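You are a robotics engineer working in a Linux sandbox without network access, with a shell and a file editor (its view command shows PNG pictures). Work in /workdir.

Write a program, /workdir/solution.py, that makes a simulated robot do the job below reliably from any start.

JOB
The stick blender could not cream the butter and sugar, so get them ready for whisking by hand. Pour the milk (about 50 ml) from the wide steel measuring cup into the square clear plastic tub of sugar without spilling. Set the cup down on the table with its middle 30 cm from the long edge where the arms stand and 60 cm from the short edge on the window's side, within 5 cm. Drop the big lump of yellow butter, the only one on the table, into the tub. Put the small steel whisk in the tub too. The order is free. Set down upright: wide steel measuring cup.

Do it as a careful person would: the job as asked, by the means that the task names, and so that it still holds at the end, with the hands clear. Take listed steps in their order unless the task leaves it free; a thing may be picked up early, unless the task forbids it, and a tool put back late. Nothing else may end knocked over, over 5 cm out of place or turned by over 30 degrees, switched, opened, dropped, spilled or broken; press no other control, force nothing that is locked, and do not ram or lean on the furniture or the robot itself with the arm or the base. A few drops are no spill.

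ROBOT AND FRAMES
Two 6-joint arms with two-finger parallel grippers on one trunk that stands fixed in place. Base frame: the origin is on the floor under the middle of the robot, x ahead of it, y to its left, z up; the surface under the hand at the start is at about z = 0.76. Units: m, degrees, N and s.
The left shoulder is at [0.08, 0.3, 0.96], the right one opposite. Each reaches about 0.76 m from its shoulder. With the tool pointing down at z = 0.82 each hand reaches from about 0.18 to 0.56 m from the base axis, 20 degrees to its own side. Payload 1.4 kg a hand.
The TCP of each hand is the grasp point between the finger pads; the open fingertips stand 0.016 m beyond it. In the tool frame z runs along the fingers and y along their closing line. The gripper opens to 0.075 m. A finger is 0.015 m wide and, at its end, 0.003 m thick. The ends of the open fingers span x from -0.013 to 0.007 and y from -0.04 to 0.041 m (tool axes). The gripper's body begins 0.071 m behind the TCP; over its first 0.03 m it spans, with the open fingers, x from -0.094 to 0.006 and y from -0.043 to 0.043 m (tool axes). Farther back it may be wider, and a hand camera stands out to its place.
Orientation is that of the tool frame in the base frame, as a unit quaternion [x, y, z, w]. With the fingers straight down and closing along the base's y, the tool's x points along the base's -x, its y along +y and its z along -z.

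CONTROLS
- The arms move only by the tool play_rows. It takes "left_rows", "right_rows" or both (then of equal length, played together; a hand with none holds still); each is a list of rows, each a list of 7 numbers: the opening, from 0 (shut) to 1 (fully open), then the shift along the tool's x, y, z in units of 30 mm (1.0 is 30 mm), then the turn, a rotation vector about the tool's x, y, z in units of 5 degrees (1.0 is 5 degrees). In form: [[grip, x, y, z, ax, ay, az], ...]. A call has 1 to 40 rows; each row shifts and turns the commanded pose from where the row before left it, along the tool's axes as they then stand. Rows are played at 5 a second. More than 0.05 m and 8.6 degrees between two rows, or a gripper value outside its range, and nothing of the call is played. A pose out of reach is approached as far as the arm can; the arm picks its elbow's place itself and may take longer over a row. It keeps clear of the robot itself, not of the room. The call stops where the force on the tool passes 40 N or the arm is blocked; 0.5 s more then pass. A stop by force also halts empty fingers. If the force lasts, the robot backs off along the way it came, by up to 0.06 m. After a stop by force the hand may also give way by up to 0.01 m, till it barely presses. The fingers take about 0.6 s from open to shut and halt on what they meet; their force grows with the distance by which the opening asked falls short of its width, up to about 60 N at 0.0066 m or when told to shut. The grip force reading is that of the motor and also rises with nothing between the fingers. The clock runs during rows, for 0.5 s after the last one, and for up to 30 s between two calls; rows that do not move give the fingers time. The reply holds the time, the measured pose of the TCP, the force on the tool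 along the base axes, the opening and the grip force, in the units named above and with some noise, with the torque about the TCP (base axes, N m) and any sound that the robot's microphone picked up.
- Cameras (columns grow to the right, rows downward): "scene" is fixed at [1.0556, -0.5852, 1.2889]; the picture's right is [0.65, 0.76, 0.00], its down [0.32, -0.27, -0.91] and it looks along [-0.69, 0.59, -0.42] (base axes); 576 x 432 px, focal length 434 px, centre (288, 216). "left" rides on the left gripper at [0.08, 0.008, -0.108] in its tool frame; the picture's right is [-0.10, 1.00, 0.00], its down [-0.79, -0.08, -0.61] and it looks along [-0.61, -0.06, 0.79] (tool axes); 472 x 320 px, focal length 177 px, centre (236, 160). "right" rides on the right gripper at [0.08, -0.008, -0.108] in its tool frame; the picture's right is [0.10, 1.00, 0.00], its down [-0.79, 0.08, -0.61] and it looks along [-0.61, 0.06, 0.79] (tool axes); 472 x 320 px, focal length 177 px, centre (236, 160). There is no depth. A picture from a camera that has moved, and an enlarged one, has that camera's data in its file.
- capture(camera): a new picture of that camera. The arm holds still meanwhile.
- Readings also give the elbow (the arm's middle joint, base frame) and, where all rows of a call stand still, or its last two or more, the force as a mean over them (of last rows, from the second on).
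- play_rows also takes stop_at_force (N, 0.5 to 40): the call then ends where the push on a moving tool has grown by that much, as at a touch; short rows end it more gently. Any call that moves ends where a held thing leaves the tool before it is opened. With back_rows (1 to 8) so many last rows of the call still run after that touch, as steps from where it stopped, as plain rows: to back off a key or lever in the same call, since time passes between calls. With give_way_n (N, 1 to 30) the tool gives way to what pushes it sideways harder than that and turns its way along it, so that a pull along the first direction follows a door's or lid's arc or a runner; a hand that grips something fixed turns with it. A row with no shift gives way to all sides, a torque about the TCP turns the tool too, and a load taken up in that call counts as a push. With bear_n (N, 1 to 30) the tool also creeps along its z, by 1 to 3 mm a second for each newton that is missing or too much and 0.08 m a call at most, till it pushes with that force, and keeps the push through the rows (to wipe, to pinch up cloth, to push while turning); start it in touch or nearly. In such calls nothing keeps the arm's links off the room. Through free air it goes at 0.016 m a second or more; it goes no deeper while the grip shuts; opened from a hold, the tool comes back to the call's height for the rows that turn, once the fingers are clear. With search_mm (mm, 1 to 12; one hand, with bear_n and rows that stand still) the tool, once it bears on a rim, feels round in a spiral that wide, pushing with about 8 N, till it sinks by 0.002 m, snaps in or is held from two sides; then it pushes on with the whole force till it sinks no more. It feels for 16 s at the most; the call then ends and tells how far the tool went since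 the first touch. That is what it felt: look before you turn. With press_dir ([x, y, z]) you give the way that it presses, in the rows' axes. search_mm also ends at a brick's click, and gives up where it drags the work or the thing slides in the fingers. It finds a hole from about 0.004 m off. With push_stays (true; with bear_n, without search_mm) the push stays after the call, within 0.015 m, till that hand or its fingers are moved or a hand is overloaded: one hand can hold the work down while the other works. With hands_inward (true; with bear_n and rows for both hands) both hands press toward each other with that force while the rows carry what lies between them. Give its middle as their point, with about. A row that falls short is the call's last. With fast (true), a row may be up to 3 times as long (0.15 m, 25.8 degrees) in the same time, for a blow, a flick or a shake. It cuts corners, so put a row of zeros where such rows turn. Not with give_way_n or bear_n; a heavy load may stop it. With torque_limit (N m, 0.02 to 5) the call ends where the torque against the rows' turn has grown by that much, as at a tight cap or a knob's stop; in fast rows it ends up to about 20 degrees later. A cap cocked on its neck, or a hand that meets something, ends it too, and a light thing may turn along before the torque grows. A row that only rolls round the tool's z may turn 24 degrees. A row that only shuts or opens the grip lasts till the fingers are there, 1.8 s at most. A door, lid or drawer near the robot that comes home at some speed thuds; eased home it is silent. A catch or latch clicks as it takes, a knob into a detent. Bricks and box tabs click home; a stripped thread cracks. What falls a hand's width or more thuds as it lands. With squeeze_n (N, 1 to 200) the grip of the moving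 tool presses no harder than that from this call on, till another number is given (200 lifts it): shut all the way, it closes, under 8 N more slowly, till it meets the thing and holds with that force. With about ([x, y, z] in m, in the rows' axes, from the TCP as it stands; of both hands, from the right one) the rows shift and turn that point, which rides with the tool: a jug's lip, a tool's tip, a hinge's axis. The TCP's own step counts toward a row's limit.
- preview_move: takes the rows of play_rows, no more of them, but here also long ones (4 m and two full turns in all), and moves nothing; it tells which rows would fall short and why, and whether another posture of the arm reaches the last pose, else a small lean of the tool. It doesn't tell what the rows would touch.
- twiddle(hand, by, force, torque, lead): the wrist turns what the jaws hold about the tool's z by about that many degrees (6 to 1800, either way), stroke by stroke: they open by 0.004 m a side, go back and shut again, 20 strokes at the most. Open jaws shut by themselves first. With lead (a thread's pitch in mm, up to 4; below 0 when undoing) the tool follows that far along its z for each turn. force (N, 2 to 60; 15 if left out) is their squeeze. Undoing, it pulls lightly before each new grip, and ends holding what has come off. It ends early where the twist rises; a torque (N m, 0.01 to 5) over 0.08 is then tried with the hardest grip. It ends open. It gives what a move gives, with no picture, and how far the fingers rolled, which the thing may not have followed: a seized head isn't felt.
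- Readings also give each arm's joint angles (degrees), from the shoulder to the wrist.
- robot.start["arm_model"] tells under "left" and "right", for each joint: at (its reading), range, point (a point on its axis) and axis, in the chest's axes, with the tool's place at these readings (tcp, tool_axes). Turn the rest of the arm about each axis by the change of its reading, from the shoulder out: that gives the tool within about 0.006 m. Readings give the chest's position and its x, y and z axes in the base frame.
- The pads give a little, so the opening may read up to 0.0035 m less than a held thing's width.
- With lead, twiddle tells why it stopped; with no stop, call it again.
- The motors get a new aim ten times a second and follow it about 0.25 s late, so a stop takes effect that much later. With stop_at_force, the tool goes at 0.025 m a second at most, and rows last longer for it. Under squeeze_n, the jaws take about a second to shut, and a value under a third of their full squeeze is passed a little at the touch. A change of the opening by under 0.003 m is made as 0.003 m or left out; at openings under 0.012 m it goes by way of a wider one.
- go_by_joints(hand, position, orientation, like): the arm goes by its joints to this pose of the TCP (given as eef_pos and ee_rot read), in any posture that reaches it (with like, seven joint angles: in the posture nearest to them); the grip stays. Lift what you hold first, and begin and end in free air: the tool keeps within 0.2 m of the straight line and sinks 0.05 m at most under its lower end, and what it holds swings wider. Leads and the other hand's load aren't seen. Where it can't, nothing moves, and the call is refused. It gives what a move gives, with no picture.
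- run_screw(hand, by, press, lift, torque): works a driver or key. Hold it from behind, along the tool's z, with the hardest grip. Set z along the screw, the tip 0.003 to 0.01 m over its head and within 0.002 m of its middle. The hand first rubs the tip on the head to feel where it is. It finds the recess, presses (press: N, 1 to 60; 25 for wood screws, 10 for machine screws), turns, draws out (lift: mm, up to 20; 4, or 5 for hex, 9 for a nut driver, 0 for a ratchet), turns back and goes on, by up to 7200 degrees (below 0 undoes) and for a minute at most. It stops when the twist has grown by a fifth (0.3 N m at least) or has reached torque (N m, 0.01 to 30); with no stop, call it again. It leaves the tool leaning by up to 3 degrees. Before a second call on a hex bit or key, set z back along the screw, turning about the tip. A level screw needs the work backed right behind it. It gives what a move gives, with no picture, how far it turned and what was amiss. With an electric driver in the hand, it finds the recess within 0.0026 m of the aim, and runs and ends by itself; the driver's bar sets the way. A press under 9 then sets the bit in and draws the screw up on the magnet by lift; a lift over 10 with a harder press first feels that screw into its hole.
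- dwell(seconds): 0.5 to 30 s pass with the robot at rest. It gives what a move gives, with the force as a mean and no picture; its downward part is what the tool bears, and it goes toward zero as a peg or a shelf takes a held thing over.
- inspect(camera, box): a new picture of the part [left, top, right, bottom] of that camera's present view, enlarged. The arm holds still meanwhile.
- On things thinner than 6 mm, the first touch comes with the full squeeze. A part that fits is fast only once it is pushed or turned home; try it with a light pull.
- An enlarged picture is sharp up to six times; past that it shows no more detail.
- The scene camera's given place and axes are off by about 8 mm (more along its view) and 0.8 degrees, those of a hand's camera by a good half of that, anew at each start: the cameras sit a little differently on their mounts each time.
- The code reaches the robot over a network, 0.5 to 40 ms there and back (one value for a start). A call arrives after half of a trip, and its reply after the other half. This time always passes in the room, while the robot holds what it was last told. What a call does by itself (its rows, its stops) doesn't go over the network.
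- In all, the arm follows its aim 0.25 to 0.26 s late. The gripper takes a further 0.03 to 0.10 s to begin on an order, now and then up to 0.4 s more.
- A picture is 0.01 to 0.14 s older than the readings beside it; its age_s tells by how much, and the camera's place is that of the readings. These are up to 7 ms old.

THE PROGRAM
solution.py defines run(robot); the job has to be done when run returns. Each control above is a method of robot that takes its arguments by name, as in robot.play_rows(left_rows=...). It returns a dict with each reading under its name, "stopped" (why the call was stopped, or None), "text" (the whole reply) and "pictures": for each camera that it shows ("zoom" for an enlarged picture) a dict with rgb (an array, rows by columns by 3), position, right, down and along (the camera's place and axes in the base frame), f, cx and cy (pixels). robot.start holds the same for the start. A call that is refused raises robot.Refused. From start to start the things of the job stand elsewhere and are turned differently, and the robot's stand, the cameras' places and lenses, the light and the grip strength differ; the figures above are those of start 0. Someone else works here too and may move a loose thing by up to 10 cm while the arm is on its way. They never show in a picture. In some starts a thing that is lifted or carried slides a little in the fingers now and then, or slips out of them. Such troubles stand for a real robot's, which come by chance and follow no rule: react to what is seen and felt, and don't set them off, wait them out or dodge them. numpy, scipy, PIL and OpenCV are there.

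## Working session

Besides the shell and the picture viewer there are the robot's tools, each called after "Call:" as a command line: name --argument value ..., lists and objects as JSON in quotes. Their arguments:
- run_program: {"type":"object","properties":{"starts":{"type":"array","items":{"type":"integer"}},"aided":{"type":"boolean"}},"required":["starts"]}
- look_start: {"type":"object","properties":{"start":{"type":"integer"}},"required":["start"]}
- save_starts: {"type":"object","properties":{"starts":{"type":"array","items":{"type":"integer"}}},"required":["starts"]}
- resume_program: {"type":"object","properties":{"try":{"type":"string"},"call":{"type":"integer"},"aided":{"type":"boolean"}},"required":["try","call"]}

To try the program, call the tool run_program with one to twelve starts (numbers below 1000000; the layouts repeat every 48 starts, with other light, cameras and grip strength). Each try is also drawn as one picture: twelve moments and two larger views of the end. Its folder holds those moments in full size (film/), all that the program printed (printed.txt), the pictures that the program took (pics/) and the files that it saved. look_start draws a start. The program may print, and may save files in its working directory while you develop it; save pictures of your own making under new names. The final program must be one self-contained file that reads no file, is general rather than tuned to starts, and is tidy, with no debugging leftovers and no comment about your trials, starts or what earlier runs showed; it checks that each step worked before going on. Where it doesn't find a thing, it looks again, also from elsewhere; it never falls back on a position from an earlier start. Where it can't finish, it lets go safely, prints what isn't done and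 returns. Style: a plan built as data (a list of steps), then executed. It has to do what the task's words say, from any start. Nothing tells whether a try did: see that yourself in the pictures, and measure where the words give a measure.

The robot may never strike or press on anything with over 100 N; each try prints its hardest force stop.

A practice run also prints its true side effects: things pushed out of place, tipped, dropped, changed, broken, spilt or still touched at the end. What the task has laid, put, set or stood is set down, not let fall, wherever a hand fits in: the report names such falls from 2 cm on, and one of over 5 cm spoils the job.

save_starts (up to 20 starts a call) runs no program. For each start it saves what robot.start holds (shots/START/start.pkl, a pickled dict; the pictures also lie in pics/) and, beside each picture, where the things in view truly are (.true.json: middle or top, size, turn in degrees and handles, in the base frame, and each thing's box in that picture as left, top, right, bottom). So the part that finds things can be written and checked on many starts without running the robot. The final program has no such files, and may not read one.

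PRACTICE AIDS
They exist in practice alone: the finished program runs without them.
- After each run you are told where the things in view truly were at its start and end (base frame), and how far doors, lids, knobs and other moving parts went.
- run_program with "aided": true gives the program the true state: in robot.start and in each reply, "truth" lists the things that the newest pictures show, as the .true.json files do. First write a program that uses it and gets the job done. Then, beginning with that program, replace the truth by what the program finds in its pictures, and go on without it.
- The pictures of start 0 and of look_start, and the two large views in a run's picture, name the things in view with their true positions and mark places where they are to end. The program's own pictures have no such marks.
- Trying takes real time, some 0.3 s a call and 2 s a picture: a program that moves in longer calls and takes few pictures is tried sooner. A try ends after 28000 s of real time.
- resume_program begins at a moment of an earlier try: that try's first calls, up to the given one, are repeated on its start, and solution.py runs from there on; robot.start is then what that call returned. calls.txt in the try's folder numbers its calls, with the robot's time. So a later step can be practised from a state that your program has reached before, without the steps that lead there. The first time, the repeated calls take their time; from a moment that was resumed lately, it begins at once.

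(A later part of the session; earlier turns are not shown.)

Call:
run_program --starts '[14,16,18,19,20,21,22,23,24,25,26,27]' --aided true

```text
start 14: the simulator could not run this start; take another

start 16: the program ran to its end; ended at 268 s after 176 calls; force stops 0; side effects: none; picture: runs/012_start16/film.png
truly, at the start (base frame, m): butter piece middle [0.366, -0.179, 0.789], turned -12.0 degrees; clear plastic tub middle [0.605, -0.037, 0.831], turned 83.0 degrees; wide steel measuring cup middle [0.448, -0.003, 0.808], turned -90.0 degrees; small steel whisk middle [0.575, -0.307, 0.783], turned -64.0 degrees; kitchen scale tare button middle [0.559, 0.315, 0.779], slid to -0.0 (shut 0.0, open 0.002); sponge middle [0.35, -0.55, 0.776]; kitchen scale middle [0.645, 0.37, 0.769], turned -90.0 degrees; dial middle [0.56, 0.6, 0.808], turned to 0.0 degrees (shut 0.0, open 355.0); salt mill plunger middle [0.718, -0.149, 0.878], slid to -0.0 (shut 0.0, open 0.016); kitchen timer middle [0.56, 0.6, 0.777], turned -90.0 degrees; steel salt mill middle [0.718, -0.149, 0.812], turned -90.0 degrees; large glass mixing bowl middle [0.654, -0.567, 0.813], turned -90.0 degrees; steel serving spoon middle [0.702, -0.56, 0.833], turned -173.0 degrees; strawberry middle [0.776, -0.24, 0.781], turned 8.0 degrees; strawberry middle [0.78, -0.196, 0.781], turned 33.0 degrees; silicone spatula middle [0.69, 0.6, 0.766], turned -90.0 degrees
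truly, at the end (base frame, m): butter piece middle [0.598, -0.018, 0.795], turned -58.0 degrees; clear plastic tub middle [0.605, -0.037, 0.831], turned 83.0 degrees; wide steel measuring cup middle [0.528, 0.112, 0.808], turned -48.0 degrees; baking table top [0.72, 0.04, 0.76], turned -90.0 degrees; small steel whisk middle [0.581, -0.035, 0.863], turned -38.0 degrees; sponge middle [0.35, -0.55, 0.776]; kitchen scale tare button middle [0.559, 0.315, 0.779], slid to -0.0 (shut 0.0, open 0.002); dial middle [0.56, 0.6, 0.808], turned to 0.0 degrees (shut 0.0, open 355.0); kitchen timer middle [0.56, 0.6, 0.777], turned -90.0 degrees; kitchen scale middle [0.645, 0.37, 0.769], turned -90.0 degrees
truly, parts that move: kitchen scale tare button slides from 0 (shut) to 2 (open) mm: -0 at the start, -0 to -0 on the way, -0 at the end; dial turns from 0 (shut) to 355 (open) degrees: 0 at the start, 0 to 0 on the way, 0 at the end; salt mill plunger slides from 0 (shut) to 16 (open) mm: -0 at the start, -0 to -0 on the way, -0 at the end
All done.

start 18: the program ran to its end; ended at 385 s after 274 calls; force stops 0; side effects: none; picture: runs/012_start18/film.png
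truly, at the start (base frame, m): butter piece middle [0.307, -0.043, 0.789], turned 62.0 degrees; clear plastic tub middle [0.646, 0.006, 0.831], turned -97.0 degrees; wide steel measuring cup middle [0.371, 0.06, 0.808], turned -145.0 degrees; baking table top [0.77, 0.09, 0.76], turned -90.0 degrees; small steel whisk middle [0.598, -0.191, 0.783], turned -51.0 degrees; sponge middle [0.4, -0.5, 0.776]; kitchen scale tare button middle [0.609, 0.365, 0.779], slid to -0.0 (shut 0.0, open 0.002); kitchen scale middle [0.695, 0.42, 0.769], turned -90.0 degrees; large glass mixing bowl middle [0.704, -0.517, 0.813], turned -90.0 degrees; steel serving spoon middle [0.752, -0.51, 0.833], turned -173.0 degrees; dial middle [0.61, 0.65, 0.808], turned to 0.0 degrees (shut 0.0, open 355.0); kitchen timer middle [0.61, 0.65, 0.777], turned -90.0 degrees; salt mill plunger middle [0.768, -0.099, 0.878], slid to -0.0 (shut 0.0, open 0.016); steel salt mill middle [0.768, -0.099, 0.812], turned -90.0 degrees
truly, at the end (base frame, m): butter piece middle [0.649, -0.02, 0.796], turned 85.0 degrees; clear plastic tub middle [0.646, 0.006, 0.831], turned -97.0 degrees; wide steel measuring cup middle [0.583, 0.196, 0.808], turned -85.0 degrees; baking table top [0.77, 0.09, 0.76], turned -90.0 degrees; small steel whisk middle [0.621, -0.01, 0.856], turned 41.0 degrees; sponge middle [0.4, -0.5, 0.776]; kitchen scale tare button middle [0.609, 0.365, 0.779], slid to -0.0 (shut 0.0, open 0.002)
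truly, parts that move: kitchen scale tare button slides from 0 (shut) to 2 (open) mm: -0 at the start, -0 to -0 on the way, -0 at the end; dial turns from 0 (shut) to 355 (open) degrees: 0 at the start, 0 to 0 on the way, 0 at the end; salt mill plunger slides from 0 (shut) to 16 (open) mm: -0 at the start, -0 to -0 on the way, -0 at the end
pour the milk into the tub: the cup could not be taken
All done.

start 19: the program ran to its end; ended at 380 s after 228 calls; force stops 0; side effects: butter broken; picture: runs/012_start19/film.png
truly, at the start (base frame, m): butter piece middle [0.33, -0.171, 0.789], turned 111.0 degrees; clear plastic tub middle [0.589, -0.244, 0.831], turned 80.0 degrees; wide steel measuring cup middle [0.43, 0.024, 0.808], turned 71.0 degrees; small steel whisk middle [0.357, -0.371, 0.783], turned -81.0 degrees; kitchen scale tare button middle [0.559, 0.315, 0.779], slid to -0.0 (shut 0.0, open 0.002); sponge middle [0.35, -0.55, 0.776]; kitchen scale middle [0.645, 0.37, 0.769], turned -90.0 degrees; dial middle [0.56, 0.6, 0.808], turned to 0.0 degrees (shut 0.0, open 355.0); salt mill plunger middle [0.718, -0.149, 0.878], slid to -0.0 (shut 0.0, open 0.016); kitchen timer middle [0.56, 0.6, 0.777], turned -90.0 degrees; steel salt mill middle [0.718, -0.149, 0.812], turned -90.0 degrees; large glass mixing bowl middle [0.654, -0.567, 0.813], turned -90.0 degrees; steel serving spoon middle [0.702, -0.56, 0.833], turned -173.0 degrees; strawberry middle [0.776, -0.24, 0.781], turned 8.0 degrees; strawberry middle [0.78, -0.196, 0.781], turned 33.0 degrees; silicone spatula middle [0.69, 0.6, 0.766], turned -90.0 degrees
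truly, at the end (base frame, m): butter piece middle [0.599, -0.268, 0.798], turned 104.0 degrees; clear plastic tub middle [0.589, -0.244, 0.831], turned 80.0 degrees; wide steel measuring cup middle [0.536, 0.101, 0.808], turned -51.0 degrees; baking table top [0.72, 0.04, 0.76], turned -90.0 degrees; small steel whisk middle [0.603, -0.261, 0.863], turned 109.0 degrees; sponge middle [0.35, -0.55, 0.776]; kitchen scale tare button middle [0.559, 0.315, 0.779], slid to -0.0 (shut 0.0, open 0.002); dial middle [0.56, 0.6, 0.808], turned to 0.0 degrees (shut 0.0, open 355.0); kitchen timer middle [0.56, 0.6, 0.777], turned -90.0 degrees; kitchen scale middle [0.645, 0.37, 0.769], turned -90.0 degrees
truly, parts that move: kitchen scale tare button slides from 0 (shut) to 2 (open) mm: -0 at the start, -0 to -0 on the way, -0 at the end; dial turns from 0 (shut) to 355 (open) degrees: 0 at the start, 0 to 0 on the way, 0 at the end; salt mill plunger slides from 0 (shut) to 16 (open) mm: -0 at the start, -0 to -0 on the way, -0 at the end
All done.

start 20: the program ran to its end; ended at 297 s after 192 calls; force stops 0; side effects: none; picture: runs/012_start20/film.png
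truly, at the start (base frame, m): butter piece middle [0.462, -0.054, 0.789], turned -24.0 degrees; clear plastic tub middle [0.609, 0.008, 0.831], turned 108.0 degrees; wide steel measuring cup middle [0.407, 0.116, 0.808], turned -178.0 degrees; baking table top [0.82, 0.14, 0.76], turned -90.0 degrees; small steel whisk middle [0.519, -0.318, 0.783], turned 155.0 degrees; sponge middle [0.45, -0.45, 0.776]; large glass mixing bowl middle [0.754, -0.467, 0.813], turned -90.0 degrees; kitchen scale middle [0.745, 0.47, 0.769], turned -90.0 degrees; steel serving spoon middle [0.802, -0.46, 0.833], turned -173.0 degrees
truly, at the end (base frame, m): butter piece middle [0.602, 0.03, 0.795], turned 45.0 degrees; clear plastic tub middle [0.609, 0.008, 0.831], turned 108.0 degrees; wide steel measuring cup middle [0.614, 0.206, 0.808], turned -118.0 degrees; baking table top [0.82, 0.14, 0.76], turned -90.0 degrees; small steel whisk middle [0.618, 0.023, 0.867], turned -119.0 degrees; sponge middle [0.448, -0.451, 0.776]; kitchen scale tare button middle [0.659, 0.415, 0.779], slid to -0.0 (shut 0.0, open 0.002)
truly, parts that move: kitchen scale tare button slides from 0 (shut) to 2 (open) mm: -0 at the start, -0 to -0 on the way, -0 at the end; salt mill plunger slides from 0 (shut) to 16 (open) mm: -0 at the start, -0 to -0 on the way, -0 at the end; dial turns from 0 (shut) to 355 (open) degrees: 0 at the start, 0 to 0 on the way, 0 at the end
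All done.

start 21: the program ran to its end; ended at 566 s after 332 calls; force stops 0; side effects: none; picture: runs/012_start21/film.png
truly, at the start (base frame, m): butter piece middle [0.261, -0.06, 0.789], turned 44.0 degrees; clear plastic tub middle [0.54, -0.05, 0.831], turned -78.0 degrees; wide steel measuring cup middle [0.482, 0.224, 0.808], turned 65.0 degrees; baking table top [0.72, 0.09, 0.76], turned -90.0 degrees; small steel whisk middle [0.522, -0.276, 0.783], turned -82.0 degrees; kitchen scale tare button middle [0.559, 0.365, 0.779], slid to -0.0 (shut 0.0, open 0.002); sponge middle [0.35, -0.5, 0.776]; kitchen scale middle [0.645, 0.42, 0.769], turned -90.0 degrees; large glass mixing bowl middle [0.654, -0.517, 0.813], turned -90.0 degrees; steel serving spoon middle [0.702, -0.51, 0.833], turned -173.0 degrees; salt mill plunger middle [0.718, -0.099, 0.878], slid to -0.0 (shut 0.0, open 0.016); steel salt mill middle [0.718, -0.099, 0.812], turned -90.0 degrees; dial middle [0.56, 0.65, 0.808], turned to 0.0 degrees (shut 0.0, open 355.0); kitchen timer middle [0.56, 0.65, 0.777], turned -90.0 degrees; strawberry middle [0.776, -0.19, 0.781], turned 8.0 degrees; gold butter wrapper middle [0.798, -0.349, 0.788], turned -112.0 degrees
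truly, at the end (base frame, m): butter piece middle [0.545, -0.039, 0.791], turned -157.0 degrees; clear plastic tub middle [0.54, -0.05, 0.831], turned -78.0 degrees; wide steel measuring cup middle [0.524, 0.134, 0.808], turned -51.0 degrees; baking table top [0.72, 0.09, 0.76], turned -90.0 degrees; small steel whisk middle [0.551, -0.036, 0.868], turned -125.0 degrees; sponge middle [0.35, -0.5, 0.776]; kitchen scale tare button middle [0.559, 0.365, 0.779], slid to -0.0 (shut 0.0, open 0.002); dial middle [0.56, 0.65, 0.808], turned to 0.0 degrees (shut 0.0, open 355.0); kitchen scale middle [0.645, 0.42, 0.769], turned -90.0 degrees; large glass mixing bowl middle [0.654, -0.517, 0.813], turned -90.0 degrees
truly, parts that move: kitchen scale tare button slides from 0 (shut) to 2 (open) mm: -0 at the start, -0 to -0 on the way, -0 at the end; salt mill plunger slides from 0 (shut) to 16 (open) mm: -0 at the start, -0 to -0 on the way, -0 at the end; dial turns from 0 (shut) to 355 (open) degrees: 0 at the start, 0 to 0 on the way, 0 at the end
drop the butter into the tub: the right hand stopped: stopped in row 9 (right hand): the held thing left the tool; the commanded pose is now the measured one
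drop the butter into the tub: the right hand stopped: stopped in row 5 (right hand): the held thing left the tool; the commanded pose is now the measured one
All done.

start 22: the program ran to its end; ended at 2295 s after 1598 calls; force stops 0; side effects: none; picture: runs/012_start22/film.png
truly, at the start (base frame, m): butter piece middle [0.307, -0.109, 0.789], turned -19.0 degrees; clear plastic tub middle [0.624, -0.104, 0.831], turned 7.0 degrees; wide steel measuring cup middle [0.459, 0.209, 0.808], turned 113.0 degrees; small steel whisk middle [0.393, -0.282, 0.783], turned 163.0 degrees; kitchen scale tare button middle [0.559, 0.315, 0.779], slid to -0.0 (shut 0.0, open 0.002); sponge middle [0.35, -0.55, 0.776]; kitchen scale middle [0.645, 0.37, 0.769], turned -90.0 degrees; dial middle [0.56, 0.6, 0.808], turned to 0.0 degrees (shut 0.0, open 355.0); salt mill plunger middle [0.718, -0.149, 0.878], slid to -0.0 (shut 0.0, open 0.016); kitchen timer middle [0.56, 0.6, 0.777], turned -90.0 degrees; steel salt mill middle [0.718, -0.149, 0.812], turned -90.0 degrees; large glass mixing bowl middle [0.654, -0.567, 0.813], turned -90.0 degrees; steel serving spoon middle [0.702, -0.56, 0.833], turned -173.0 degrees; strawberry middle [0.776, -0.24, 0.781], turned 8.0 degrees; strawberry middle [0.78, -0.196, 0.781], turned 33.0 degrees; strawberry middle [0.797, -0.272, 0.78], turned -134.0 degrees
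truly, at the end (base frame, m): butter piece middle [0.62, -0.119, 0.788], turned -62.0 degrees; clear plastic tub middle [0.624, -0.104, 0.831], turned 7.0 degrees; wide steel measuring cup middle [0.529, 0.094, 0.808], turned -38.0 degrees; baking table top [0.72, 0.04, 0.76], turned -90.0 degrees; small steel whisk middle [0.728, -0.396, 0.782], turned 86.0 degrees; sponge middle [0.35, -0.55, 0.776]; kitchen scale tare button middle [0.559, 0.315, 0.779], slid to -0.0 (shut 0.0, open 0.002); dial middle [0.56, 0.6, 0.808], turned to 0.0 degrees (shut 0.0, open 355.0); kitchen timer middle [0.56, 0.6, 0.777], turned -90.0 degrees; kitchen scale middle [0.645, 0.37, 0.769], turned -90.0 degrees
truly, parts that move: kitchen scale tare button slides from 0 (shut) to 2 (open) mm: -0 at the start, -0 to -0 on the way, -0 at the end; dial turns from 0 (shut) to 355 (open) degrees: 0 at the start, 0 to 0 on the way, 0 at the end; salt mill plunger slides from 0 (shut) to 16 (open) mm: -0 at the start, -0 to -0 on the way, -0 at the end
drop the butter into the tub: the right hand stopped: stopped in row 9 (right hand): the held thing left the tool; the commanded pose is now the measured one
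put the whisk into the tub: the whisk could not be taken
put the whisk into the tub: the whisk could not be taken
put the whisk into the tub: the whisk could not be taken
put the whisk into the tub: the whisk could not be taken
Not done: put the whisk into the tub

start 23: the program ran to its end; ended at 476 s after 333 calls; force stops 0; side effects: none; picture: runs/012_start23/film.png
truly, at the start (base frame, m): butter piece middle [0.394, -0.093, 0.789], turned -4.0 degrees; clear plastic tub middle [0.652, -0.175, 0.831], turned 62.0 degrees; wide steel measuring cup middle [0.541, -0.012, 0.808], turned -24.0 degrees; baking table top [0.82, 0.04, 0.76], turned -90.0 degrees; small steel whisk middle [0.422, -0.322, 0.783], turned 40.0 degrees; sponge middle [0.45, -0.55, 0.776]; kitchen scale tare button middle [0.659, 0.315, 0.779], slid to -0.0 (shut 0.0, open 0.002); kitchen scale middle [0.745, 0.37, 0.769], turned -90.0 degrees; dial middle [0.66, 0.6, 0.808], turned to 0.0 degrees (shut 0.0, open 355.0); kitchen timer middle [0.66, 0.6, 0.777], turned -90.0 degrees; salt mill plunger middle [0.818, -0.149, 0.878], slid to -0.0 (shut 0.0, open 0.016)
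truly, at the end (base frame, m): butter piece middle [0.672, -0.187, 0.795], turned 121.0 degrees; clear plastic tub middle [0.652, -0.175, 0.831], turned 62.0 degrees; wide steel measuring cup middle [0.627, 0.064, 0.808], turned -60.0 degrees; baking table top [0.82, 0.04, 0.76], turned -90.0 degrees; small steel whisk middle [0.669, -0.169, 0.862], turned -164.0 degrees; sponge middle [0.45, -0.55, 0.776]
truly, parts that move: kitchen scale tare button slides from 0 (shut) to 2 (open) mm: -0 at the start, -0 to -0 on the way, -0 at the end; dial turns from 0 (shut) to 355 (open) degrees: 0 at the start, 0 to 0 on the way, 0 at the end; salt mill plunger slides from 0 (shut) to 16 (open) mm: -0 at the start, -0 to -0 on the way, -0 at the end
pour the milk into the tub: the cup could not be taken
All done.

start 24: the program ran to its end; ended at 345 s after 215 calls; force stops 0; side effects: none; picture: runs/012_start24/film.png
truly, at the start (base frame, m): butter piece middle [0.454, -0.281, 0.789], turned 29.0 degrees; clear plastic tub middle [0.62, -0.078, 0.831], turned 63.0 degrees; wide steel measuring cup middle [0.55, 0.159, 0.808], turned 10.0 degrees; baking table top [0.82, 0.04, 0.76], turned -90.0 degrees; small steel whisk middle [0.666, -0.282, 0.783], turned -18.0 degrees; sponge middle [0.45, -0.55, 0.776]; kitchen scale tare button middle [0.659, 0.315, 0.779], slid to -0.0 (shut 0.0, open 0.002); kitchen scale middle [0.745, 0.37, 0.769], turned -90.0 degrees; dial middle [0.66, 0.6, 0.808], turned to 0.0 degrees (shut 0.0, open 355.0); kitchen timer middle [0.66, 0.6, 0.777], turned -90.0 degrees; salt mill plunger middle [0.818, -0.149, 0.878], slid to -0.0 (shut 0.0, open 0.016)
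truly, at the end (base frame, m): butter piece middle [0.631, -0.087, 0.79], turned 135.0 degrees; clear plastic tub middle [0.62, -0.078, 0.831], turned 63.0 degrees; wide steel measuring cup middle [0.617, 0.096, 0.808], turned -61.0 degrees; baking table top [0.82, 0.04, 0.76], turned -90.0 degrees; small steel whisk middle [0.608, -0.046, 0.871], turned -112.0 degrees; sponge middle [0.45, -0.55, 0.776]; kitchen scale tare button middle [0.659, 0.315, 0.779], slid to -0.0 (shut 0.0, open 0.002)
truly, parts that move: kitchen scale tare button slides from 0 (shut) to 2 (open) mm: -0 at the start, -0 to -0 on the way, -0 at the end; dial turns from 0 (shut) to 355 (open) degrees: 0 at the start, 0 to 0 on the way, 0 at the end; salt mill plunger slides from 0 (shut) to 16 (open) mm: -0 at the start, -0 to -0 on the way, -0 at the end
All done.

start 25: the program ran to its end; ended at 324 s after 186 calls; force stops 0; side effects: none; picture: runs/012_start25/film.png
truly, at the start (base frame, m): butter piece middle [0.344, -0.149, 0.789], turned -45.0 degrees; clear plastic tub middle [0.571, -0.088, 0.831], turned 172.0 degrees; wide steel measuring cup middle [0.375, 0.151, 0.808], turned -105.0 degrees; baking table top [0.77, 0.04, 0.76], turned -90.0 degrees; small steel whisk middle [0.571, -0.408, 0.783], turned -2.0 degrees; kitchen scale tare button middle [0.609, 0.315, 0.779], slid to -0.0 (shut 0.0, open 0.002); sponge middle [0.4, -0.55, 0.776]; kitchen scale middle [0.695, 0.37, 0.769], turned -90.0 degrees; dial middle [0.61, 0.6, 0.808], turned to 0.0 degrees (shut 0.0, open 355.0); kitchen timer middle [0.61, 0.6, 0.777], turned -90.0 degrees; salt mill plunger middle [0.768, -0.149, 0.878], slid to -0.0 (shut 0.0, open 0.016);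 steel salt mill middle [0.768, -0.149, 0.812], turned -90.0 degrees; large glass mixing bowl middle [0.704, -0.567, 0.813], turned -90.0 degrees; steel serving spoon middle [0.752, -0.56, 0.833], turned -173.0 degrees; strawberry middle [0.826, -0.24, 0.781], turned 8.0 degrees; silicone spatula middle [0.74, 0.6, 0.766], turned -90.0 degrees
truly, at the end (base frame, m): butter piece middle [0.565, -0.069, 0.793], turned -46.0 degrees; clear plastic tub middle [0.571, -0.088, 0.831], turned 172.0 degrees; wide steel measuring cup middle [0.583, 0.119, 0.808], turned -50.0 degrees; baking table top [0.77, 0.04, 0.76], turned -90.0 degrees; small steel whisk middle [0.54, -0.083, 0.879], turned 7.0 degrees; sponge middle [0.4, -0.55, 0.776]; kitchen scale tare button middle [0.609, 0.315, 0.779], slid to -0.0 (shut 0.0, open 0.002); dial middle [0.61, 0.6, 0.808], turned to 0.0 degrees (shut 0.0, open 355.0)
truly, parts that move: kitchen scale tare button slides from 0 (shut) to 2 (open) mm: -0 at the start, -0 to -0 on the way, -0 at the end; dial turns from 0 (shut) to 355 (open) degrees: 0 at the start, 0 to 0 on the way, 0 at the end; salt mill plunger slides from 0 (shut) to 16 (open) mm: -0 at the start, -0 to -0 on the way, -0 at the end
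All done.

start 26: the simulator could not run this start; take another

start 27: the simulator could not run this start; take another
```

```bash
cd /workdir; ls -la --time-style=full-iso runs/012_*/printed.txt runs/012_*/dev.txt | awk '{print $7,$9}' | cut -c1-8,19-; for s in 22; do echo == $s; grep -v ' sight ' runs/012_start$s/dev.txt | cut -c1-150 | head -90; done
```

```text
16:35:45 runs/012_start14/dev.txt
16:31:36 runs/012_start14/printed.txt
18:39:30 runs/012_start16/dev.txt
18:39:30 runs/012_start16/printed.txt
18:20:00 runs/012_start18/dev.txt
18:20:00 runs/012_start18/printed.txt
18:31:59 runs/012_start19/dev.txt
18:31:59 runs/012_start19/printed.txt
19:05:36 runs/012_start20/dev.txt
19:05:36 runs/012_start20/printed.txt
19:18:31 runs/012_start21/dev.txt
19:18:31 runs/012_start21/printed.txt
23:29:11 runs/012_start22/dev.txt
23:29:11 runs/012_start22/printed.txt
18:09:17 runs/012_start23/dev.txt
18:09:17 runs/012_start23/printed.txt
18:58:24 runs/012_start24/dev.txt
18:58:24 runs/012_start24/printed.txt
19:00:45 runs/012_start25/dev.txt
19:00:45 runs/012_start25/printed.txt
16:35:45 runs/012_start26/dev.txt
16:29:47 runs/012_start26/printed.txt
16:35:37 runs/012_start27/dev.txt
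16:29:46 runs/012_start27/printed.txt
== 22
95 t70 FOUND tub [-10   4   0   2] butter [-12   0   0   6] cup [-9  2  0  1] whisk [-21   3   0   0]
103 t81 GOAL [0.529, 0.106] err [-1.  6.]
105 t84 GOAL [0.531, 0.098] err [ 1. -2.]
109 t92 look_at butter right [-0.  0. -1.] [ 1. -0. -0.] ok
113 t99 close_in butter False step [-4. -3.  3.] err [-1 -9  8  4]
120 t116 grasp butter ok 0.0304 off [ 1.  0. -6.]
121 t116 choose drop 0.9
122 t120 STOP drop_butter - None stopped in row 9 (right hand): the held thing left the tool;
134 t129 CHECK butter_is_in_tub False
154 t159 FOUND butter [-8 -1  0 31]
157 t168 look_at butter left [ 0.3 -0.2 -0.9] [1.  0.1 0.3] ok
161 t175 close_in butter False step [ 1. -2. -1.] err [ 2 -2  6 29]
167 t186 TRUE grasp butter take butter [0.499, -0.069, 0.773] -> [0.502, -0.073, 0.773] -95.0 106
168 t189 grasp butter ok 0.053 off [ 2.  5. -6.]
169 t189 choose drop 0.75
172 t201 at tub butter true-believed [ 9. -3. -7.] from tub [-3.  6. 48.] tilt 89
176 t207 at tub butter true-believed [11. -0. -7.] from tub [ 0.  5. 17.] tilt 89
186 t216 CHECK butter_is_in_tub True
189 t222 look_at cup left [ 0.3 -0.  -1. ] [-1.  -0.  -0.3] ok
193 t227 close_in cup False step [-1. -3.  1.] err [ 2 -1  4 -1]
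200 t239 grasp cup ok 0.0163 off [-1.  0. -4.]
207 t256 lower cup tool-target [ 4. -2.  1.]
213 t268 look_at cup right [-0.9  0.  -0.4] [ 0.4 -0.  -0.9] ok
216 t272 close_in cup False step [-2.  4.  0.] err [ 4  2 -4 -2]
223 t285 grasp cup ok 0.0165 off [ 1. -2.  3.]
224 t285 choose pour 0.94
229 t285 white {'scene': 2.75}
233 t298 at tub cup true-believed [-1.  2.  4.] from tub [ -7. -51. 124.] tilt 2
246 t330 white {'scene': 3.27, 'left': 1.81}
246 t330 CHECK milk_is_in_tub True
252 t346 lower cup tool-target [ 4.  4. -2.]
258 t358 CHECK cup_is_at_goal True
262 t367 look_at whisk right [ 0.  0. -1.] [1. 0. 0.] ok
263 t371 TRUE close_in whisk take whisk [0.393, -0.282, 0.783] -> [0.694, -0.364, 0.78] 94.0 72
263 t371 !! close_in whisk take heard thud, thud, thud, thud
264 t372 TRUE close_in whisk take whisk [0.694, -0.364, 0.78] -> [0.728, -0.396, 0.782] 86.0 18
267 t377 close_in whisk False GONE
269 t379 look_at whisk right [ 0.  0. -1.] [1. 0. 0.] AGAIN
287 t405 FOUND whisk [ 5 -2  0  9]
329 t475 FOUND whisk [-1 -2  0 10]
372 t547 FOUND whisk [ -43 1022    0   20]
414 t609 FOUND whisk [-35 268   0 128]
456 t673 FOUND whisk [-194  744    0  180]
497 t735 FOUND whisk [-493   56    0    4]
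501 t744 look_at whisk right [ 0.   0.2 -1. ] [1. 0. 0.] AGAIN
509 t751 CHECK whisk_is_in_tub False
552 t816 FOUND whisk [ 1 -8  0  9]
596 t879 FOUND whisk [ -43 1022    0   20]
638 t941 FOUND whisk [-194  743    0  180]
680 t1002 FOUND whisk [-29 269   0 128]
723 t1066 FOUND whisk [ 1 -8  0  9]
766 t1132 FOUND whisk [-494   49    0    4]
770 t1141 look_at whisk right [ 0.   0.2 -1. ] [1. 0. 0.] AGAIN
812 t1201 FOUND whisk [ -41 1009    0    1]
855 t1262 FOUND whisk [-193  743    0 -180]
897 t1322 FOUND whisk [  4 268   0 128]
904 t1322 CHECK whisk_is_in_tub False
946 t1386 FOUND whisk [-55 270   0  96]
987 t1445 FOUND whisk [-493   50    0    3]
991 t1454 look_at whisk right [ 0.   0.2 -1. ] [1. 0. 0.] AGAIN
1032 t1512 FOUND whisk [ 1 -8  0 10]
1073 t1572 FOUND whisk [ -43 1024    0   19]
1116 t1630 FOUND whisk [ -2 264   0 128]
1159 t1686 FOUND whisk [-193  745    0 -179]
1201 t1745 FOUND whisk [-1 -8  0  9]
1243 t1810 FOUND whisk [  3 268   0 128]
1250 t1810 CHECK whisk_is_in_tub False
1293 t1872 FOUND whisk [ -40 1010    0    0]
1334 t1930 FOUND whisk [-194  745    0  180]
1376 t1989 FOUND whisk [-493    7    0    4]
1381 t2000 look_at whisk right [ 0.  0. -1.] [1. 0. 0.] AGAIN
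1423 t2056 FOUND whisk [  2 -10   0  10]
1466 t2115 FOUND whisk [-70 270   0  95]
1508 t2173 FOUND whisk [-48 269   0  99]
1550 t2232 FOUND whisk [ -31 1014    0   -4]
1592 t2290 FOUND whisk [ -44  429    0 -166]
1599 t2290 CHECK whisk_is_in_tub False
1599 t2290 END cup-goal [-1. -6.] axis [12. 11.] tilt 0 butter [ -4. -15. -43.] whisk [ 104. -292.  -49.]
1599 t2290 cpu 650
```

```bash
cd /workdir && for s in 19 18; do echo == $s; grep -v ' sight ' runs/012_start$s/dev.txt | cut -c1-150 ; done
```

```text
== 19
86 t72 FOUND tub [-1 -1  0  1] butter [-2 -1  0  2] cup [-3 12  0  3] whisk [3 2 0 2]
94 t84 GOAL [0.54, 0.144] err [10. 44.]
96 t117 GOAL [0.54, 0.11] err [10. 10.]
100 t125 look_at butter right [ 0.  0. -1.] [-1.  0. -0.] ok
103 t131 close_in butter False step [-2. -0. -1.] err [-3  5 -1  4]
108 t145 grasp butter ok 0.0316 off [ 2. -1.  4.]
109 t145 choose drop 0.79
111 t150 at tub butter true-believed [ 1.  1. -3.] from tub [-4.  0. 66.] tilt 33
113 t152 at tub butter true-believed [ 1.  1. -3.] from tub [-2.  0. 23.] tilt 33
121 t159 CHECK butter_is_in_tub True
124 t165 look_at cup left [ 0.3 -0.  -1. ] [-1.  -0.  -0.3] ok
128 t172 close_in cup False step [-3. -0. -1.] err [ 3 -2  9 -3]
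135 t186 grasp cup ok 0.0164 off [-4. -1. -8.]
142 t200 lower cup tool-target [ 2. -2.  8.]
148 t212 look_at cup right [-0.8  0.  -0.5] [ 0.5 -0.  -0.8] ok
151 t218 close_in cup False step [-4.  3. -2.] err [-1  8  0 -3]
159 t233 grasp cup ok 0.0164 off [-2. -1.  0.]
160 t233 choose pour 0.69
163 t233 white {'scene': 1.13}
167 t245 at tub cup true-believed [-2. -2. -1.] from tub [ -7. -60. 116.] tilt 3
178 t278 white {'scene': 1.38}
178 t278 CHECK milk_is_in_tub True
184 t297 lower cup tool-target [3. 2. 4.]
190 t308 CHECK cup_is_at_goal True
194 t318 look_at whisk right [ 0.2  0.  -1. ] [1.  0.  0.2] ok
197 t323 close_in whisk False step [ 3. -0.  5.] err [0 3 0 1]
205 t338 grasp whisk ok 0.016 off [-1. -0.  1.]
206 t338 choose insert 1.0
210 t350 at tub whisk true-believed [ 4.  3. -6.] from tub [ -1.   1. 162.] tilt 86
212 t354 at tub whisk true-believed [ 4.  2. -6.] from tub [-4.  0. 32.] tilt 86
220 t365 lower whisk tool-target [5. 3. 3.]
229 t375 CHECK whisk_is_in_tub True
229 t375 END cup-goal [6. 1.] axis [22. 14.] tilt 0 butter [ 10. -24. -33.] whisk [ 14. -17.  32.]
229 t375 cpu 156
== 18
41 t23 FOUND tub [19 -8  0  4] butter [12 -6  0  4] cup [11 -8  0 -1] whisk [ 27 -11   0   5]
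49 t35 GOAL [0.596, 0.221] err [16. 71.]
51 t39 GOAL [0.596, 0.194] err [16. 44.]
55 t46 look_at butter right [ 0.  0. -1.] [-1.  0. -0.] ok
58 t50 close_in butter False step [-4.  6.  1.] err [-3 -1  1  5]
63 t59 TRUE grasp butter take butter [0.307, -0.043, 0.789] -> [0.304, -0.051, 0.789] 64.0 0
64 t62 grasp butter ok 0.0341 off [ 1. -1.  2.]
65 t62 choose drop 0.79
67 t67 at tub butter true-believed [-2. -3. -8.] from tub [ 12. -11.  57.] tilt 69
71 t70 at tub butter true-believed [-2. -4. -8.] from tub [ 16. -11.  18.] tilt 69
72 t72 !! drop_butter - heard thud
77 t77 CHECK butter_is_in_tub True
87 t89 look_at cup left [-0.9  0.  -0.4] [ 0.4 -0.  -0.9] AGAIN
106 t114 FOUND cup [10  1  0  7]
112 t126 look_at cup left [-0.9  0.  -0.4] [ 0.4 -0.  -0.9] AGAIN
118 t134 look_at cup left [-0.7  0.  -0.7] [ 0.7 -0.  -0.7] ok
121 t139 close_in cup False step [-2. -4. -2.] err [ 20 -16  11   4]
124 t146 TRUE grasp cup take cup [0.371, 0.06, 0.808] -> [0.372, 0.066, 0.808] -148.0 0
127 t151 TRUE grasp cup take cup [0.372, 0.066, 0.808] -> [0.369, 0.07, 0.808] -147.0 0
129 t156 grasp cup FAILED 0.0495
138 t165 look_at cup left [-0.9  0.  -0.4] [ 0.4 -0.  -0.9] AGAIN
147 t174 look_at cup left [-0.9  0.  -0.4] [ 0.4 -0.  -0.9] AGAIN
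156 t182 look_at cup left [-0.9  0.  -0.4] [ 0.4 -0.  -0.9] AGAIN
165 t190 look_at cup left [-0.9  0.  -0.4] [ 0.4 -0.  -0.9] AGAIN
174 t199 look_at cup left [-0.9  0.  -0.4] [ 0.4 -0.  -0.9] AGAIN
175 t203 CHECK milk_is_in_tub False
178 t208 look_at cup right [ 0.5 -0.  -0.9] [ 0.9 -0.   0.5] AGAIN
196 t231 FOUND cup [8 1 0 4]
199 t237 look_at cup left [-0.9  0.  -0.4] [ 0.4 -0.  -0.9] ok
202 t241 close_in cup False step [-3. -6.  0.] err [ 15 -13  21   5]
206 t249 TRUE grasp cup take cup [0.369, 0.07, 0.808] -> [0.375, 0.075, 0.809] -149.0 1
210 t256 grasp cup ok 0.0152 off [-14.   0.  -4.]
211 t256 choose pour 0.39
214 t256 white {'scene': 1.13}
217 t265 at tub cup true-believed [-11.  17.  -0.] from tub [  6.  63. 120.] tilt 2
229 t298 white {'scene': 1.42}
229 t298 CHECK milk_is_in_tub True
235 t313 lower cup tool-target [ 6. -2.  4.]
240 t321 CHECK cup_is_at_goal True
244 t330 look_at whisk right [ 0.5  0.  -0.9] [0.9 0.  0.5] ok
247 t335 close_in whisk False step [-3. 13.  1.] err [ 4 21  0  2]
254 t346 TRUE grasp whisk take whisk [0.598, -0.191, 0.783] -> [0.603, -0.189, 0.783] -53.0 5
255 t349 grasp whisk ok 0.0154 off [ 1.  1. -6.]
256 t349 choose insert 1.0
260 t361 at tub whisk true-believed [-11.   2. -20.] from tub [  2. -11. 146.] tilt 104
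263 t366 at tub whisk true-believed [-11.   0. -19.] from tub [  0. -14.  12.] tilt 104
268 t373 lower whisk tool-target [ 2.  3. 27.]
275 t384 CHECK whisk_is_in_tub True
275 t384 END cup-goal [ 3. 46.] axis [24. 48.] tilt 0 butter [  3. -26. -35.] whisk [-25. -16.  25.]
275 t384 cpu 162
```

```bash
cd /workdir && ps aux --sort=-%cpu | head -4 | cut -c1-150; free -m | head -2; df -h . | tail -1; tail -qn1 runs/012_start*/dev.txt | cut -c1-80; cat runs/012_start14/printed.txt | head -5; for s in 21 23; do echo == $s; grep -v ' sight ' runs/012_start$s/dev.txt | grep -v 'white\|choose' | cut -c1-125 ; done
```

```text
USER       PID %CPU %MEM    VSZ   RSS TTY      STAT START   TIME COMMAND
root        51  0.3  0.0      0     0 ?        S    08:36   3:34 [kswapd0]
root         1  0.3  0.3  65708 13616 ?        S<Ll 08:36   3:27 /process_api --firecracker-init --addr 0.0.0.0:2024 --max-ws-buffer-size 32768 --bloc
               total        used        free      shared  buff/cache   available
Mem:            3984         339        3689          13         159        3645
/dev/vda        252G  5.9G   76G   8% /
82 t69   sight right whisk 0.78 [ 11  20 -14  -1] g [-2 12]
177 t266 cpu 137
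275 t384 cpu 162
229 t375 cpu 156
193 t292 cpu 144
333 t564 cpu 149
1599 t2290 cpu 650
334 t475 cpu 159
216 t343 cpu 147
187 t321 cpu 143
97 t104 lower cup tool-target [ 8. -5.  4.]
103 t103 look_at butter right [ 0.  0. -1.] [-1.  0. -0.] AGAIN
== 21
41 t27 FOUND tub [-6 12  0  5] butter [-10   3   0   1] cup [-11  10   0   1] whisk [ 1 18  0  4]
49 t38 GOAL [0.529, 0.134] err [ -1. -16.]
51 t41 GOAL [0.529, 0.144] err [-1. -6.]
55 t50 look_at butter right [-0.3  0.  -1. ] [-1.   0.   0.3] ok
56 t52 TRUE close_in butter take butter [0.261, -0.06, 0.789] -> [0.34, -0.053, 0.789] 44.0 0
59 t55 close_in butter False GONE
65 t58 look_at butter right [-0.3  0.  -1. ] [-1.   0.   0.3] ok
68 t62 close_in butter False step [-2.  3.  3.] err [-5 10 11  3]
72 t71 TRUE grasp butter take butter [0.34, -0.053, 0.789] -> [0.343, -0.05, 0.789] 43.0 0
73 t74 grasp butter ok 0.0327 off [  3.   1. -10.]
75 t76 STOP drop_butter - None stopped in row 9 (right hand): the held thing left the tool;
85 t84 CHECK butter_is_in_tub False
106 t104 FOUND butter [-15  17   0 -63]
112 t112 look_at butter right [ 0.3  0.  -1. ] [-1.   0.  -0.3] ok
115 t116 close_in butter False step [-1.  3.  1.] err [ -5   9  -3 -87]
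120 t157 grasp butter ok 0.0584 off [-1. -0.  3.]
122 t189 STOP drop_butter - None stopped in row 5 (right hand): the held thing left the tool;
132 t198 CHECK butter_is_in_tub False
154 t228 FOUND butter [-15  19   0  67]
157 t237 look_at butter right [ 0.  0. -1.] [-1.  0. -0.] AGAIN
163 t250 look_at butter right [ 0.5  0.  -0.9] [-0.9  0.  -0.5] AGAIN
166 t256 look_at butter right [-0.3  0.  -1. ] [ 1.  -0.  -0.3] ok
168 t261 close_in butter False step [-3.  2.  1.] err [-10  10   3 -33]
172 t269 TRUE grasp butter take butter [0.384, -0.103, 0.776] -> [0.385, -0.099, 0.777] -43.0 94
173 t270 TRUE grasp butter take butter [0.385, -0.099, 0.777] -> [0.388, -0.095, 0.777] 17.0 93
175 t276 grasp butter ok 0.0551 off [-4.  2. -1.]
178 t280 at tub butter true-believed [14.  8. -7.] from tub [ 0. 17. 57.] tilt 89
181 t284 at tub butter true-believed [14.  8. -7.] from tub [ 6. 19. 17.] tilt 89
182 t286 !! drop_butter - heard thud
189 t291 CHECK butter_is_in_tub True
192 t296 look_at cup left [ 0.3 -0.  -1. ] [-1.  -0.  -0.3] ok
196 t301 close_in cup False step [ 4. -2.  4.] err [ 2 -4 -1  1]
203 t315 grasp cup ok 0.0162 off [ 0. -0.  4.]
211 t330 lower cup tool-target [ 5. -3. -1.]
217 t341 look_at cup right [-0.9  0.  -0.4] [ 0.4 -0.  -0.9] ok
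220 t346 close_in cup False step [-2.  2. -2.] err [-8  8  8  0]
226 t358 grasp cup ok 0.0165 off [-4.  0. -4.]
233 t368 at tub cup true-believed [-0.  0.  4.] from tub [-47.  54. 125.] tilt 4
243 t398 CHECK milk_is_in_tub True
251 t416 lower cup tool-target [4. 5. 4.]
257 t429 CHECK cup_is_at_goal True
261 t438 look_at whisk right [ 0.2  0.4 -0.9] [-1.   0.1 -0.2] ok
264 t444 close_in whisk False step [ 0.  7. -5.] err [ 9 10  0  2]
270 t455 TRUE grasp whisk take whisk [0.522, -0.276, 0.783] -> [0.559, -0.279, 0.78] -95.0 54
272 t459 grasp whisk FAILED 0.0449
278 t465 look_at whisk right [-0.3  0.2 -0.9] [-0.9 -0.1  0.3] ok
281 t471 close_in whisk False step [-2.  5. -3.] err [1 8 0 6]
290 t487 grasp whisk ok 0.0158 off [ 3. -0. -5.]
297 t501 lower whisk tool-target [ 4.  3. -1.]
302 t512 look_at whisk right [ 0.  0. -1.] [1. 0. 0.] ok
305 t518 close_in whisk False step [-2.  5. -8.] err [-7  8  0  5]
313 t531 TRUE grasp whisk take whisk [0.437, -0.203, 0.78] -> [0.441, -0.201, 0.78] -68.0 56
314 t534 grasp whisk ok 0.0158 off [ 0. -7.  1.]
318 t543 at tub whisk true-believed [ 10.  -9. -14.] from tub [  0.   3. 157.] tilt 86
321 t548 at tub whisk true-believed [ 11. -10. -14.] from tub [-1.  2. 24.] tilt 86
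324 t553 lower whisk tool-target [ 2.  0. 41.]
333 t564 CHECK whisk_is_in_tub True
333 t564 END cup-goal [ -6. -16.] axis [10. -3.] tilt 0 butter [  5.  11. -40.] whisk [11. 14. 37.]
333 t564 cpu 149
== 23
42 t24 FOUND tub [12 12  0 -3] butter [2 7 0 0] cup [-4  4  0  8] whisk [15  6  0 -5]
51 t34 GOAL [0.623, 0.058] err [ -7. -42.]
53 t37 GOAL [0.636, 0.085] err [  6. -15.]
57 t44 look_at butter right [-0.3  0.  -1. ] [ 1.  -0.  -0.3] ok
58 t47 TRUE close_in butter take butter [0.394, -0.093, 0.789] -> [0.387, -0.181, 0.789] -6.0 0
61 t50 close_in butter False GONE
64 t51 look_at butter right [-0.3  0.  -1. ] [ 1.  -0.  -0.3] AGAIN
70 t60 look_at butter right [ 0.  0. -1.] [-1.  0. -0.] ok
73 t64 close_in butter False step [-8.  3. -4.] err [ 2 16  5 -3]
80 t76 grasp butter ok 0.0345 off [-1. -2. -2.]
83 t83 at tub butter true-believed [  5.  -1. -12.] from tub [13. 12. 55.] tilt 42
85 t86 at tub butter true-believed [  5.  -1. -11.] from tub [14. 11. 19.] tilt 41
86 t88 !! drop_butter - heard thud
91 t93 CHECK butter_is_in_tub True
100 t106 look_at cup right [-0.9  0.  -0.4] [ 0.4 -0.  -0.9] AGAIN
103 t111 look_at cup right [-0.9  0.  -0.4] [ 0.4 -0.  -0.9] AGAIN
106 t120 look_at cup left [ 0.6  0.  -0.8] [-0.8  0.  -0.6] AGAIN
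127 t145 FOUND cup [-10   4   0   9]
138 t159 look_at cup right [-0.9  0.  -0.4] [ 0.4 -0.  -0.9] AGAIN
158 t183 FOUND cup [-7  4  0  9]
164 t191 look_at cup right [-0.9  0.  -0.4] [ 0.4 -0.  -0.9] AGAIN
167 t200 look_at cup left [ 0.6 -0.2 -0.8] [-0.7  0.3 -0.6] AGAIN
187 t220 FOUND cup [-7  4  0  9]
196 t231 look_at cup right [-0.9  0.  -0.4] [ 0.4 -0.  -0.9] AGAIN
205 t241 look_at cup right [-0.9  0.  -0.4] [ 0.4 -0.  -0.9] AGAIN
206 t245 CHECK milk_is_in_tub False
208 t249 look_at cup left [ 0.6 -0.2 -0.8] [-0.7  0.3 -0.6] AGAIN
229 t271 FOUND cup [-10   4   0   9]
232 t277 look_at cup right [-0.9  0.  -0.4] [ 0.4 -0.  -0.9] ok
235 t281 close_in cup False step [-3.  3.  3.] err [ 1 21 22  0]
241 t292 grasp cup ok 0.0161 off [-18.   1. -11.]
248 t301 at tub cup true-believed [-9. -6.  1.] from tub [ -2. -52. 122.] tilt 1
262 t337 CHECK milk_is_in_tub True
268 t354 lower cup tool-target [5. 4. 6.]
274 t367 CHECK cup_is_at_goal True
278 t375 look_at whisk right [ 0.  0. -1.] [-1.  0. -0.] ok
282 t382 close_in whisk False step [-17.  -6.   1.] err [2 2 0 2]
292 t398 grasp whisk ok 0.0165 off [-3. -4.  1.]
299 t412 lower whisk tool-target [1. 0. 3.]
304 t423 look_at whisk right [ 0.  0. -1.] [1. 0. 0.] ok
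307 t429 close_in whisk False step [-12. -13.  -0.] err [  5 -11   0   4]
314 t440 TRUE grasp whisk take whisk [0.436, -0.319, 0.782] -> [0.442, -0.318, 0.782] 97.0 15
315 t443 grasp whisk ok 0.0158 off [-2.  3. -1.]
320 t453 at tub whisk true-believed [ 10.  -5. -29.] from tub [ 19.  11. 136.] tilt 80
321 t457 TRUE insert_whisk - butter [0.671, -0.171, 0.802] -> [0.674, -0.176, 0.801] 103.0 30
324 t461 at tub whisk true-believed [  8.  -5. -25.] from tub [23.  9. 21.] tilt 81
325 t463 TRUE lower whisk insert_whi butter [0.674, -0.177, 0.8] -> [0.672, -0.189, 0.794] 131.0 70
327 t465 lower whisk tool-target [-5. -0. 38.]
334 t475 CHECK whisk_is_in_tub True
334 t475 END cup-goal [ -3. -36.] axis [ 15. -25.] tilt 0 butter [ 20. -12. -36.] whisk [17.  6. 31.]
334 t475 cpu 159
```

```bash
cd /workdir && for s in 16 20 24 25; do echo == $s; grep -v ' sight ' runs/012_start$s/dev.txt | grep 'FOUND\|GOAL\|AGAIN\|GONE\|FAILED\|STOP\|TRUE\|False$\|END\|grasp.* ok\|lower whisk' | cut -c1-125 ; done; cat dev/calls.py | cut -c1-250
```

```text
== 16
42 t26 FOUND tub [ 1 -7  0  3] butter [ -5 -17   0  -2] cup [ -3 -11   0  -5] whisk [ 16 -22   0   0]
50 t36 GOAL [0.529, 0.08] err [ -1. -20.]
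52 t40 GOAL [0.529, 0.109] err [-1.  9.]
64 t61 grasp butter ok 0.0319 off [ 0. -0. -4.]
92 t98 grasp cup ok 0.0165 off [-2.  3.  2.]
137 t203 close_in whisk False GONE
150 t224 TRUE grasp whisk take whisk [0.575, -0.307, 0.783] -> [0.579, -0.306, 0.783] -66.0 3
151 t227 grasp whisk ok 0.0165 off [ 0. -3. -6.]
168 t253 lower whisk tool-target [ 4.  0. -7.]
170 t258 TRUE let_go - insert_whisk whisk [0.595, -0.037, 0.87] -> [0.581, -0.035, 0.863] -37.0 82
177 t266 END cup-goal [-2. 12.] axis [14. 26.] tilt 0 butter [ -7.  19. -36.] whisk [-24.   2.  32.]
== 20
39 t24 FOUND tub [-3 -1  0  0] butter [-10   3   0  -2] cup [-1 -4  0 -3] whisk [-4 -2  0  0]
47 t34 GOAL [0.624, 0.207] err [-6.  7.]
49 t37 GOAL [0.624, 0.202] err [-6.  2.]
62 t61 grasp butter ok 0.0369 off [0. 2. 0.]
89 t91 grasp cup ok 0.0162 off [-5. -0. -1.]
128 t175 TRUE close_in whisk take whisk [0.519, -0.318, 0.783] -> [0.579, -0.378, 0.78] -174.0 51
132 t183 close_in whisk False GONE
135 t186 look_at whisk right [-0.3  0.  -0.9] [ 0.9  0.  -0.3] AGAIN
145 t204 STOP grasp whisk take 15 stopped in row 2 (right hand): the force on the tool changed
147 t208 grasp whisk ok 0.0153 off [-10.  -3.  -9.]
155 t228 lower whisk tool-target [10.  1. -1.]
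173 t262 grasp whisk ok 0.0164 off [-1.  1. -1.]
182 t280 lower whisk tool-target [ 1.  2. 44.]
183 t282 TRUE let_go - insert_whisk butter [0.597, 0.02, 0.794] -> [0.602, 0.03, 0.795] 45.0 93
193 t292 END cup-goal [-16.   6.] axis [ 3. -4.] tilt 0 butter [ -7.  22. -36.] whisk [ 9. 15. 36.]
== 24
42 t24 FOUND tub [-8  8  0  1] butter [-16  14   0  -5] cup [ 4 12  0 -5] whisk [ 1 13  0 -2]
50 t36 GOAL [0.628, 0.125] err [-2. 25.]
52 t39 GOAL [0.628, 0.11] err [-2. 10.]
57 t50 TRUE close_in butter take butter [0.454, -0.281, 0.789] -> [0.512, -0.337, 0.789] 29.0 0
60 t53 close_in butter False GONE
63 t54 look_at butter right [ 0.  0. -1.] [-1.  0. -0.] AGAIN
74 t70 TRUE grasp butter take butter [0.512, -0.337, 0.789] -> [0.518, -0.334, 0.789] 28.0 0
75 t72 grasp butter ok 0.0357 off [0. 1. 4.]
100 t104 grasp cup ok 0.0561 off [ 2. -0.  2.]
121 t148 grasp cup ok 0.0162 off [-12.  -2.  -9.]
168 t258 grasp whisk ok 0.0159 off [-3. -1. -6.]
176 t273 lower whisk tool-target [ 4.  3. -3.]
195 t309 grasp whisk ok 0.0159 off [ 0. -2.  1.]
202 t327 TRUE insert_whisk - butter [0.631, -0.082, 0.802] -> [0.631, -0.083, 0.798] 108.0 38
204 t329 TRUE lower whisk insert_whi butter [0.631, -0.083, 0.798] -> [0.629, -0.089, 0.792] 125.0 68
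207 t333 lower whisk tool-target [ 2. -2. 35.]
216 t343 END cup-goal [-13.  -4.] axis [5. 6.] tilt 0 butter [ 11.  -9. -41.] whisk [-12.  32.  40.]
== 25
36 t24 FOUND tub [ 0 -9  0 -5] butter [-5  9  0 -4] cup [ 3  2  0 -7] whisk [-15  -9   0  -5]
44 t36 GOAL [0.58, 0.131] err [ 0. 31.]
46 t39 GOAL [0.58, 0.119] err [ 0. 19.]
57 t59 grasp butter ok 0.033 off [-1. -1. -8.]
65 t69 TRUE drop_butter - butter [0.571, -0.077, 0.804] -> [0.568, -0.073, 0.803] -64.0 43
66 t72 TRUE park - drop_butter butter [0.568, -0.073, 0.803] -> [0.565, -0.068, 0.799] -68.0 60
78 t88 TRUE grasp cup take cup [0.375, 0.151, 0.808] -> [0.376, 0.156, 0.809] -103.0 1
79 t90 grasp cup ok 0.0163 off [ -4.  -0. -12.]
100 t133 grasp cup ok 0.0167 off [-2. -1. -3.]
118 t180 CHECK milk_is_in_tub False
153 t262 close_in whisk False GONE
167 t284 TRUE grasp whisk take whisk [0.571, -0.408, 0.783] -> [0.572, -0.404, 0.783] -2.0 2
168 t288 grasp whisk ok 0.0167 off [ 0. -2.  2.]
180 t310 lower whisk tool-target [ 1.  1. 22.]
182 t313 TRUE let_go - insert_whisk whisk [0.563, -0.102, 0.895] -> [0.553, -0.092, 0.89] 13.0 106
183 t317 TRUE insert_whisk - whisk [0.553, -0.092, 0.89] -> [0.54, -0.083, 0.879] 7.0 116
187 t321 END cup-goal [ 3. 19.] axis [19. 32.] tilt 0 butter [ -6.  19. -38.] whisk [-31.   5.  48.]
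from lib import *
a,b=int(sys.argv[2]),int(sys.argv[3])
for i,n,k,o,S in walk(sys.argv[1]):
    if a<=i<=b and n=='play_rows':
        s='left' if 'left_rows' in k else 'right';T=S['tool'][s]
        print(i,k['tag'][:30],s,len(k[s+'_rows']),(place_of(T)*1000).round(),'z',(T[:3,2]*100).round(),'q',np.round(o[s+'_joint angles']),'F',o[s+'_contact_force'],o['left_width' if s=='left' else 'right_width'],[(x,o[x]) for x in o if 'reach' in x])
```

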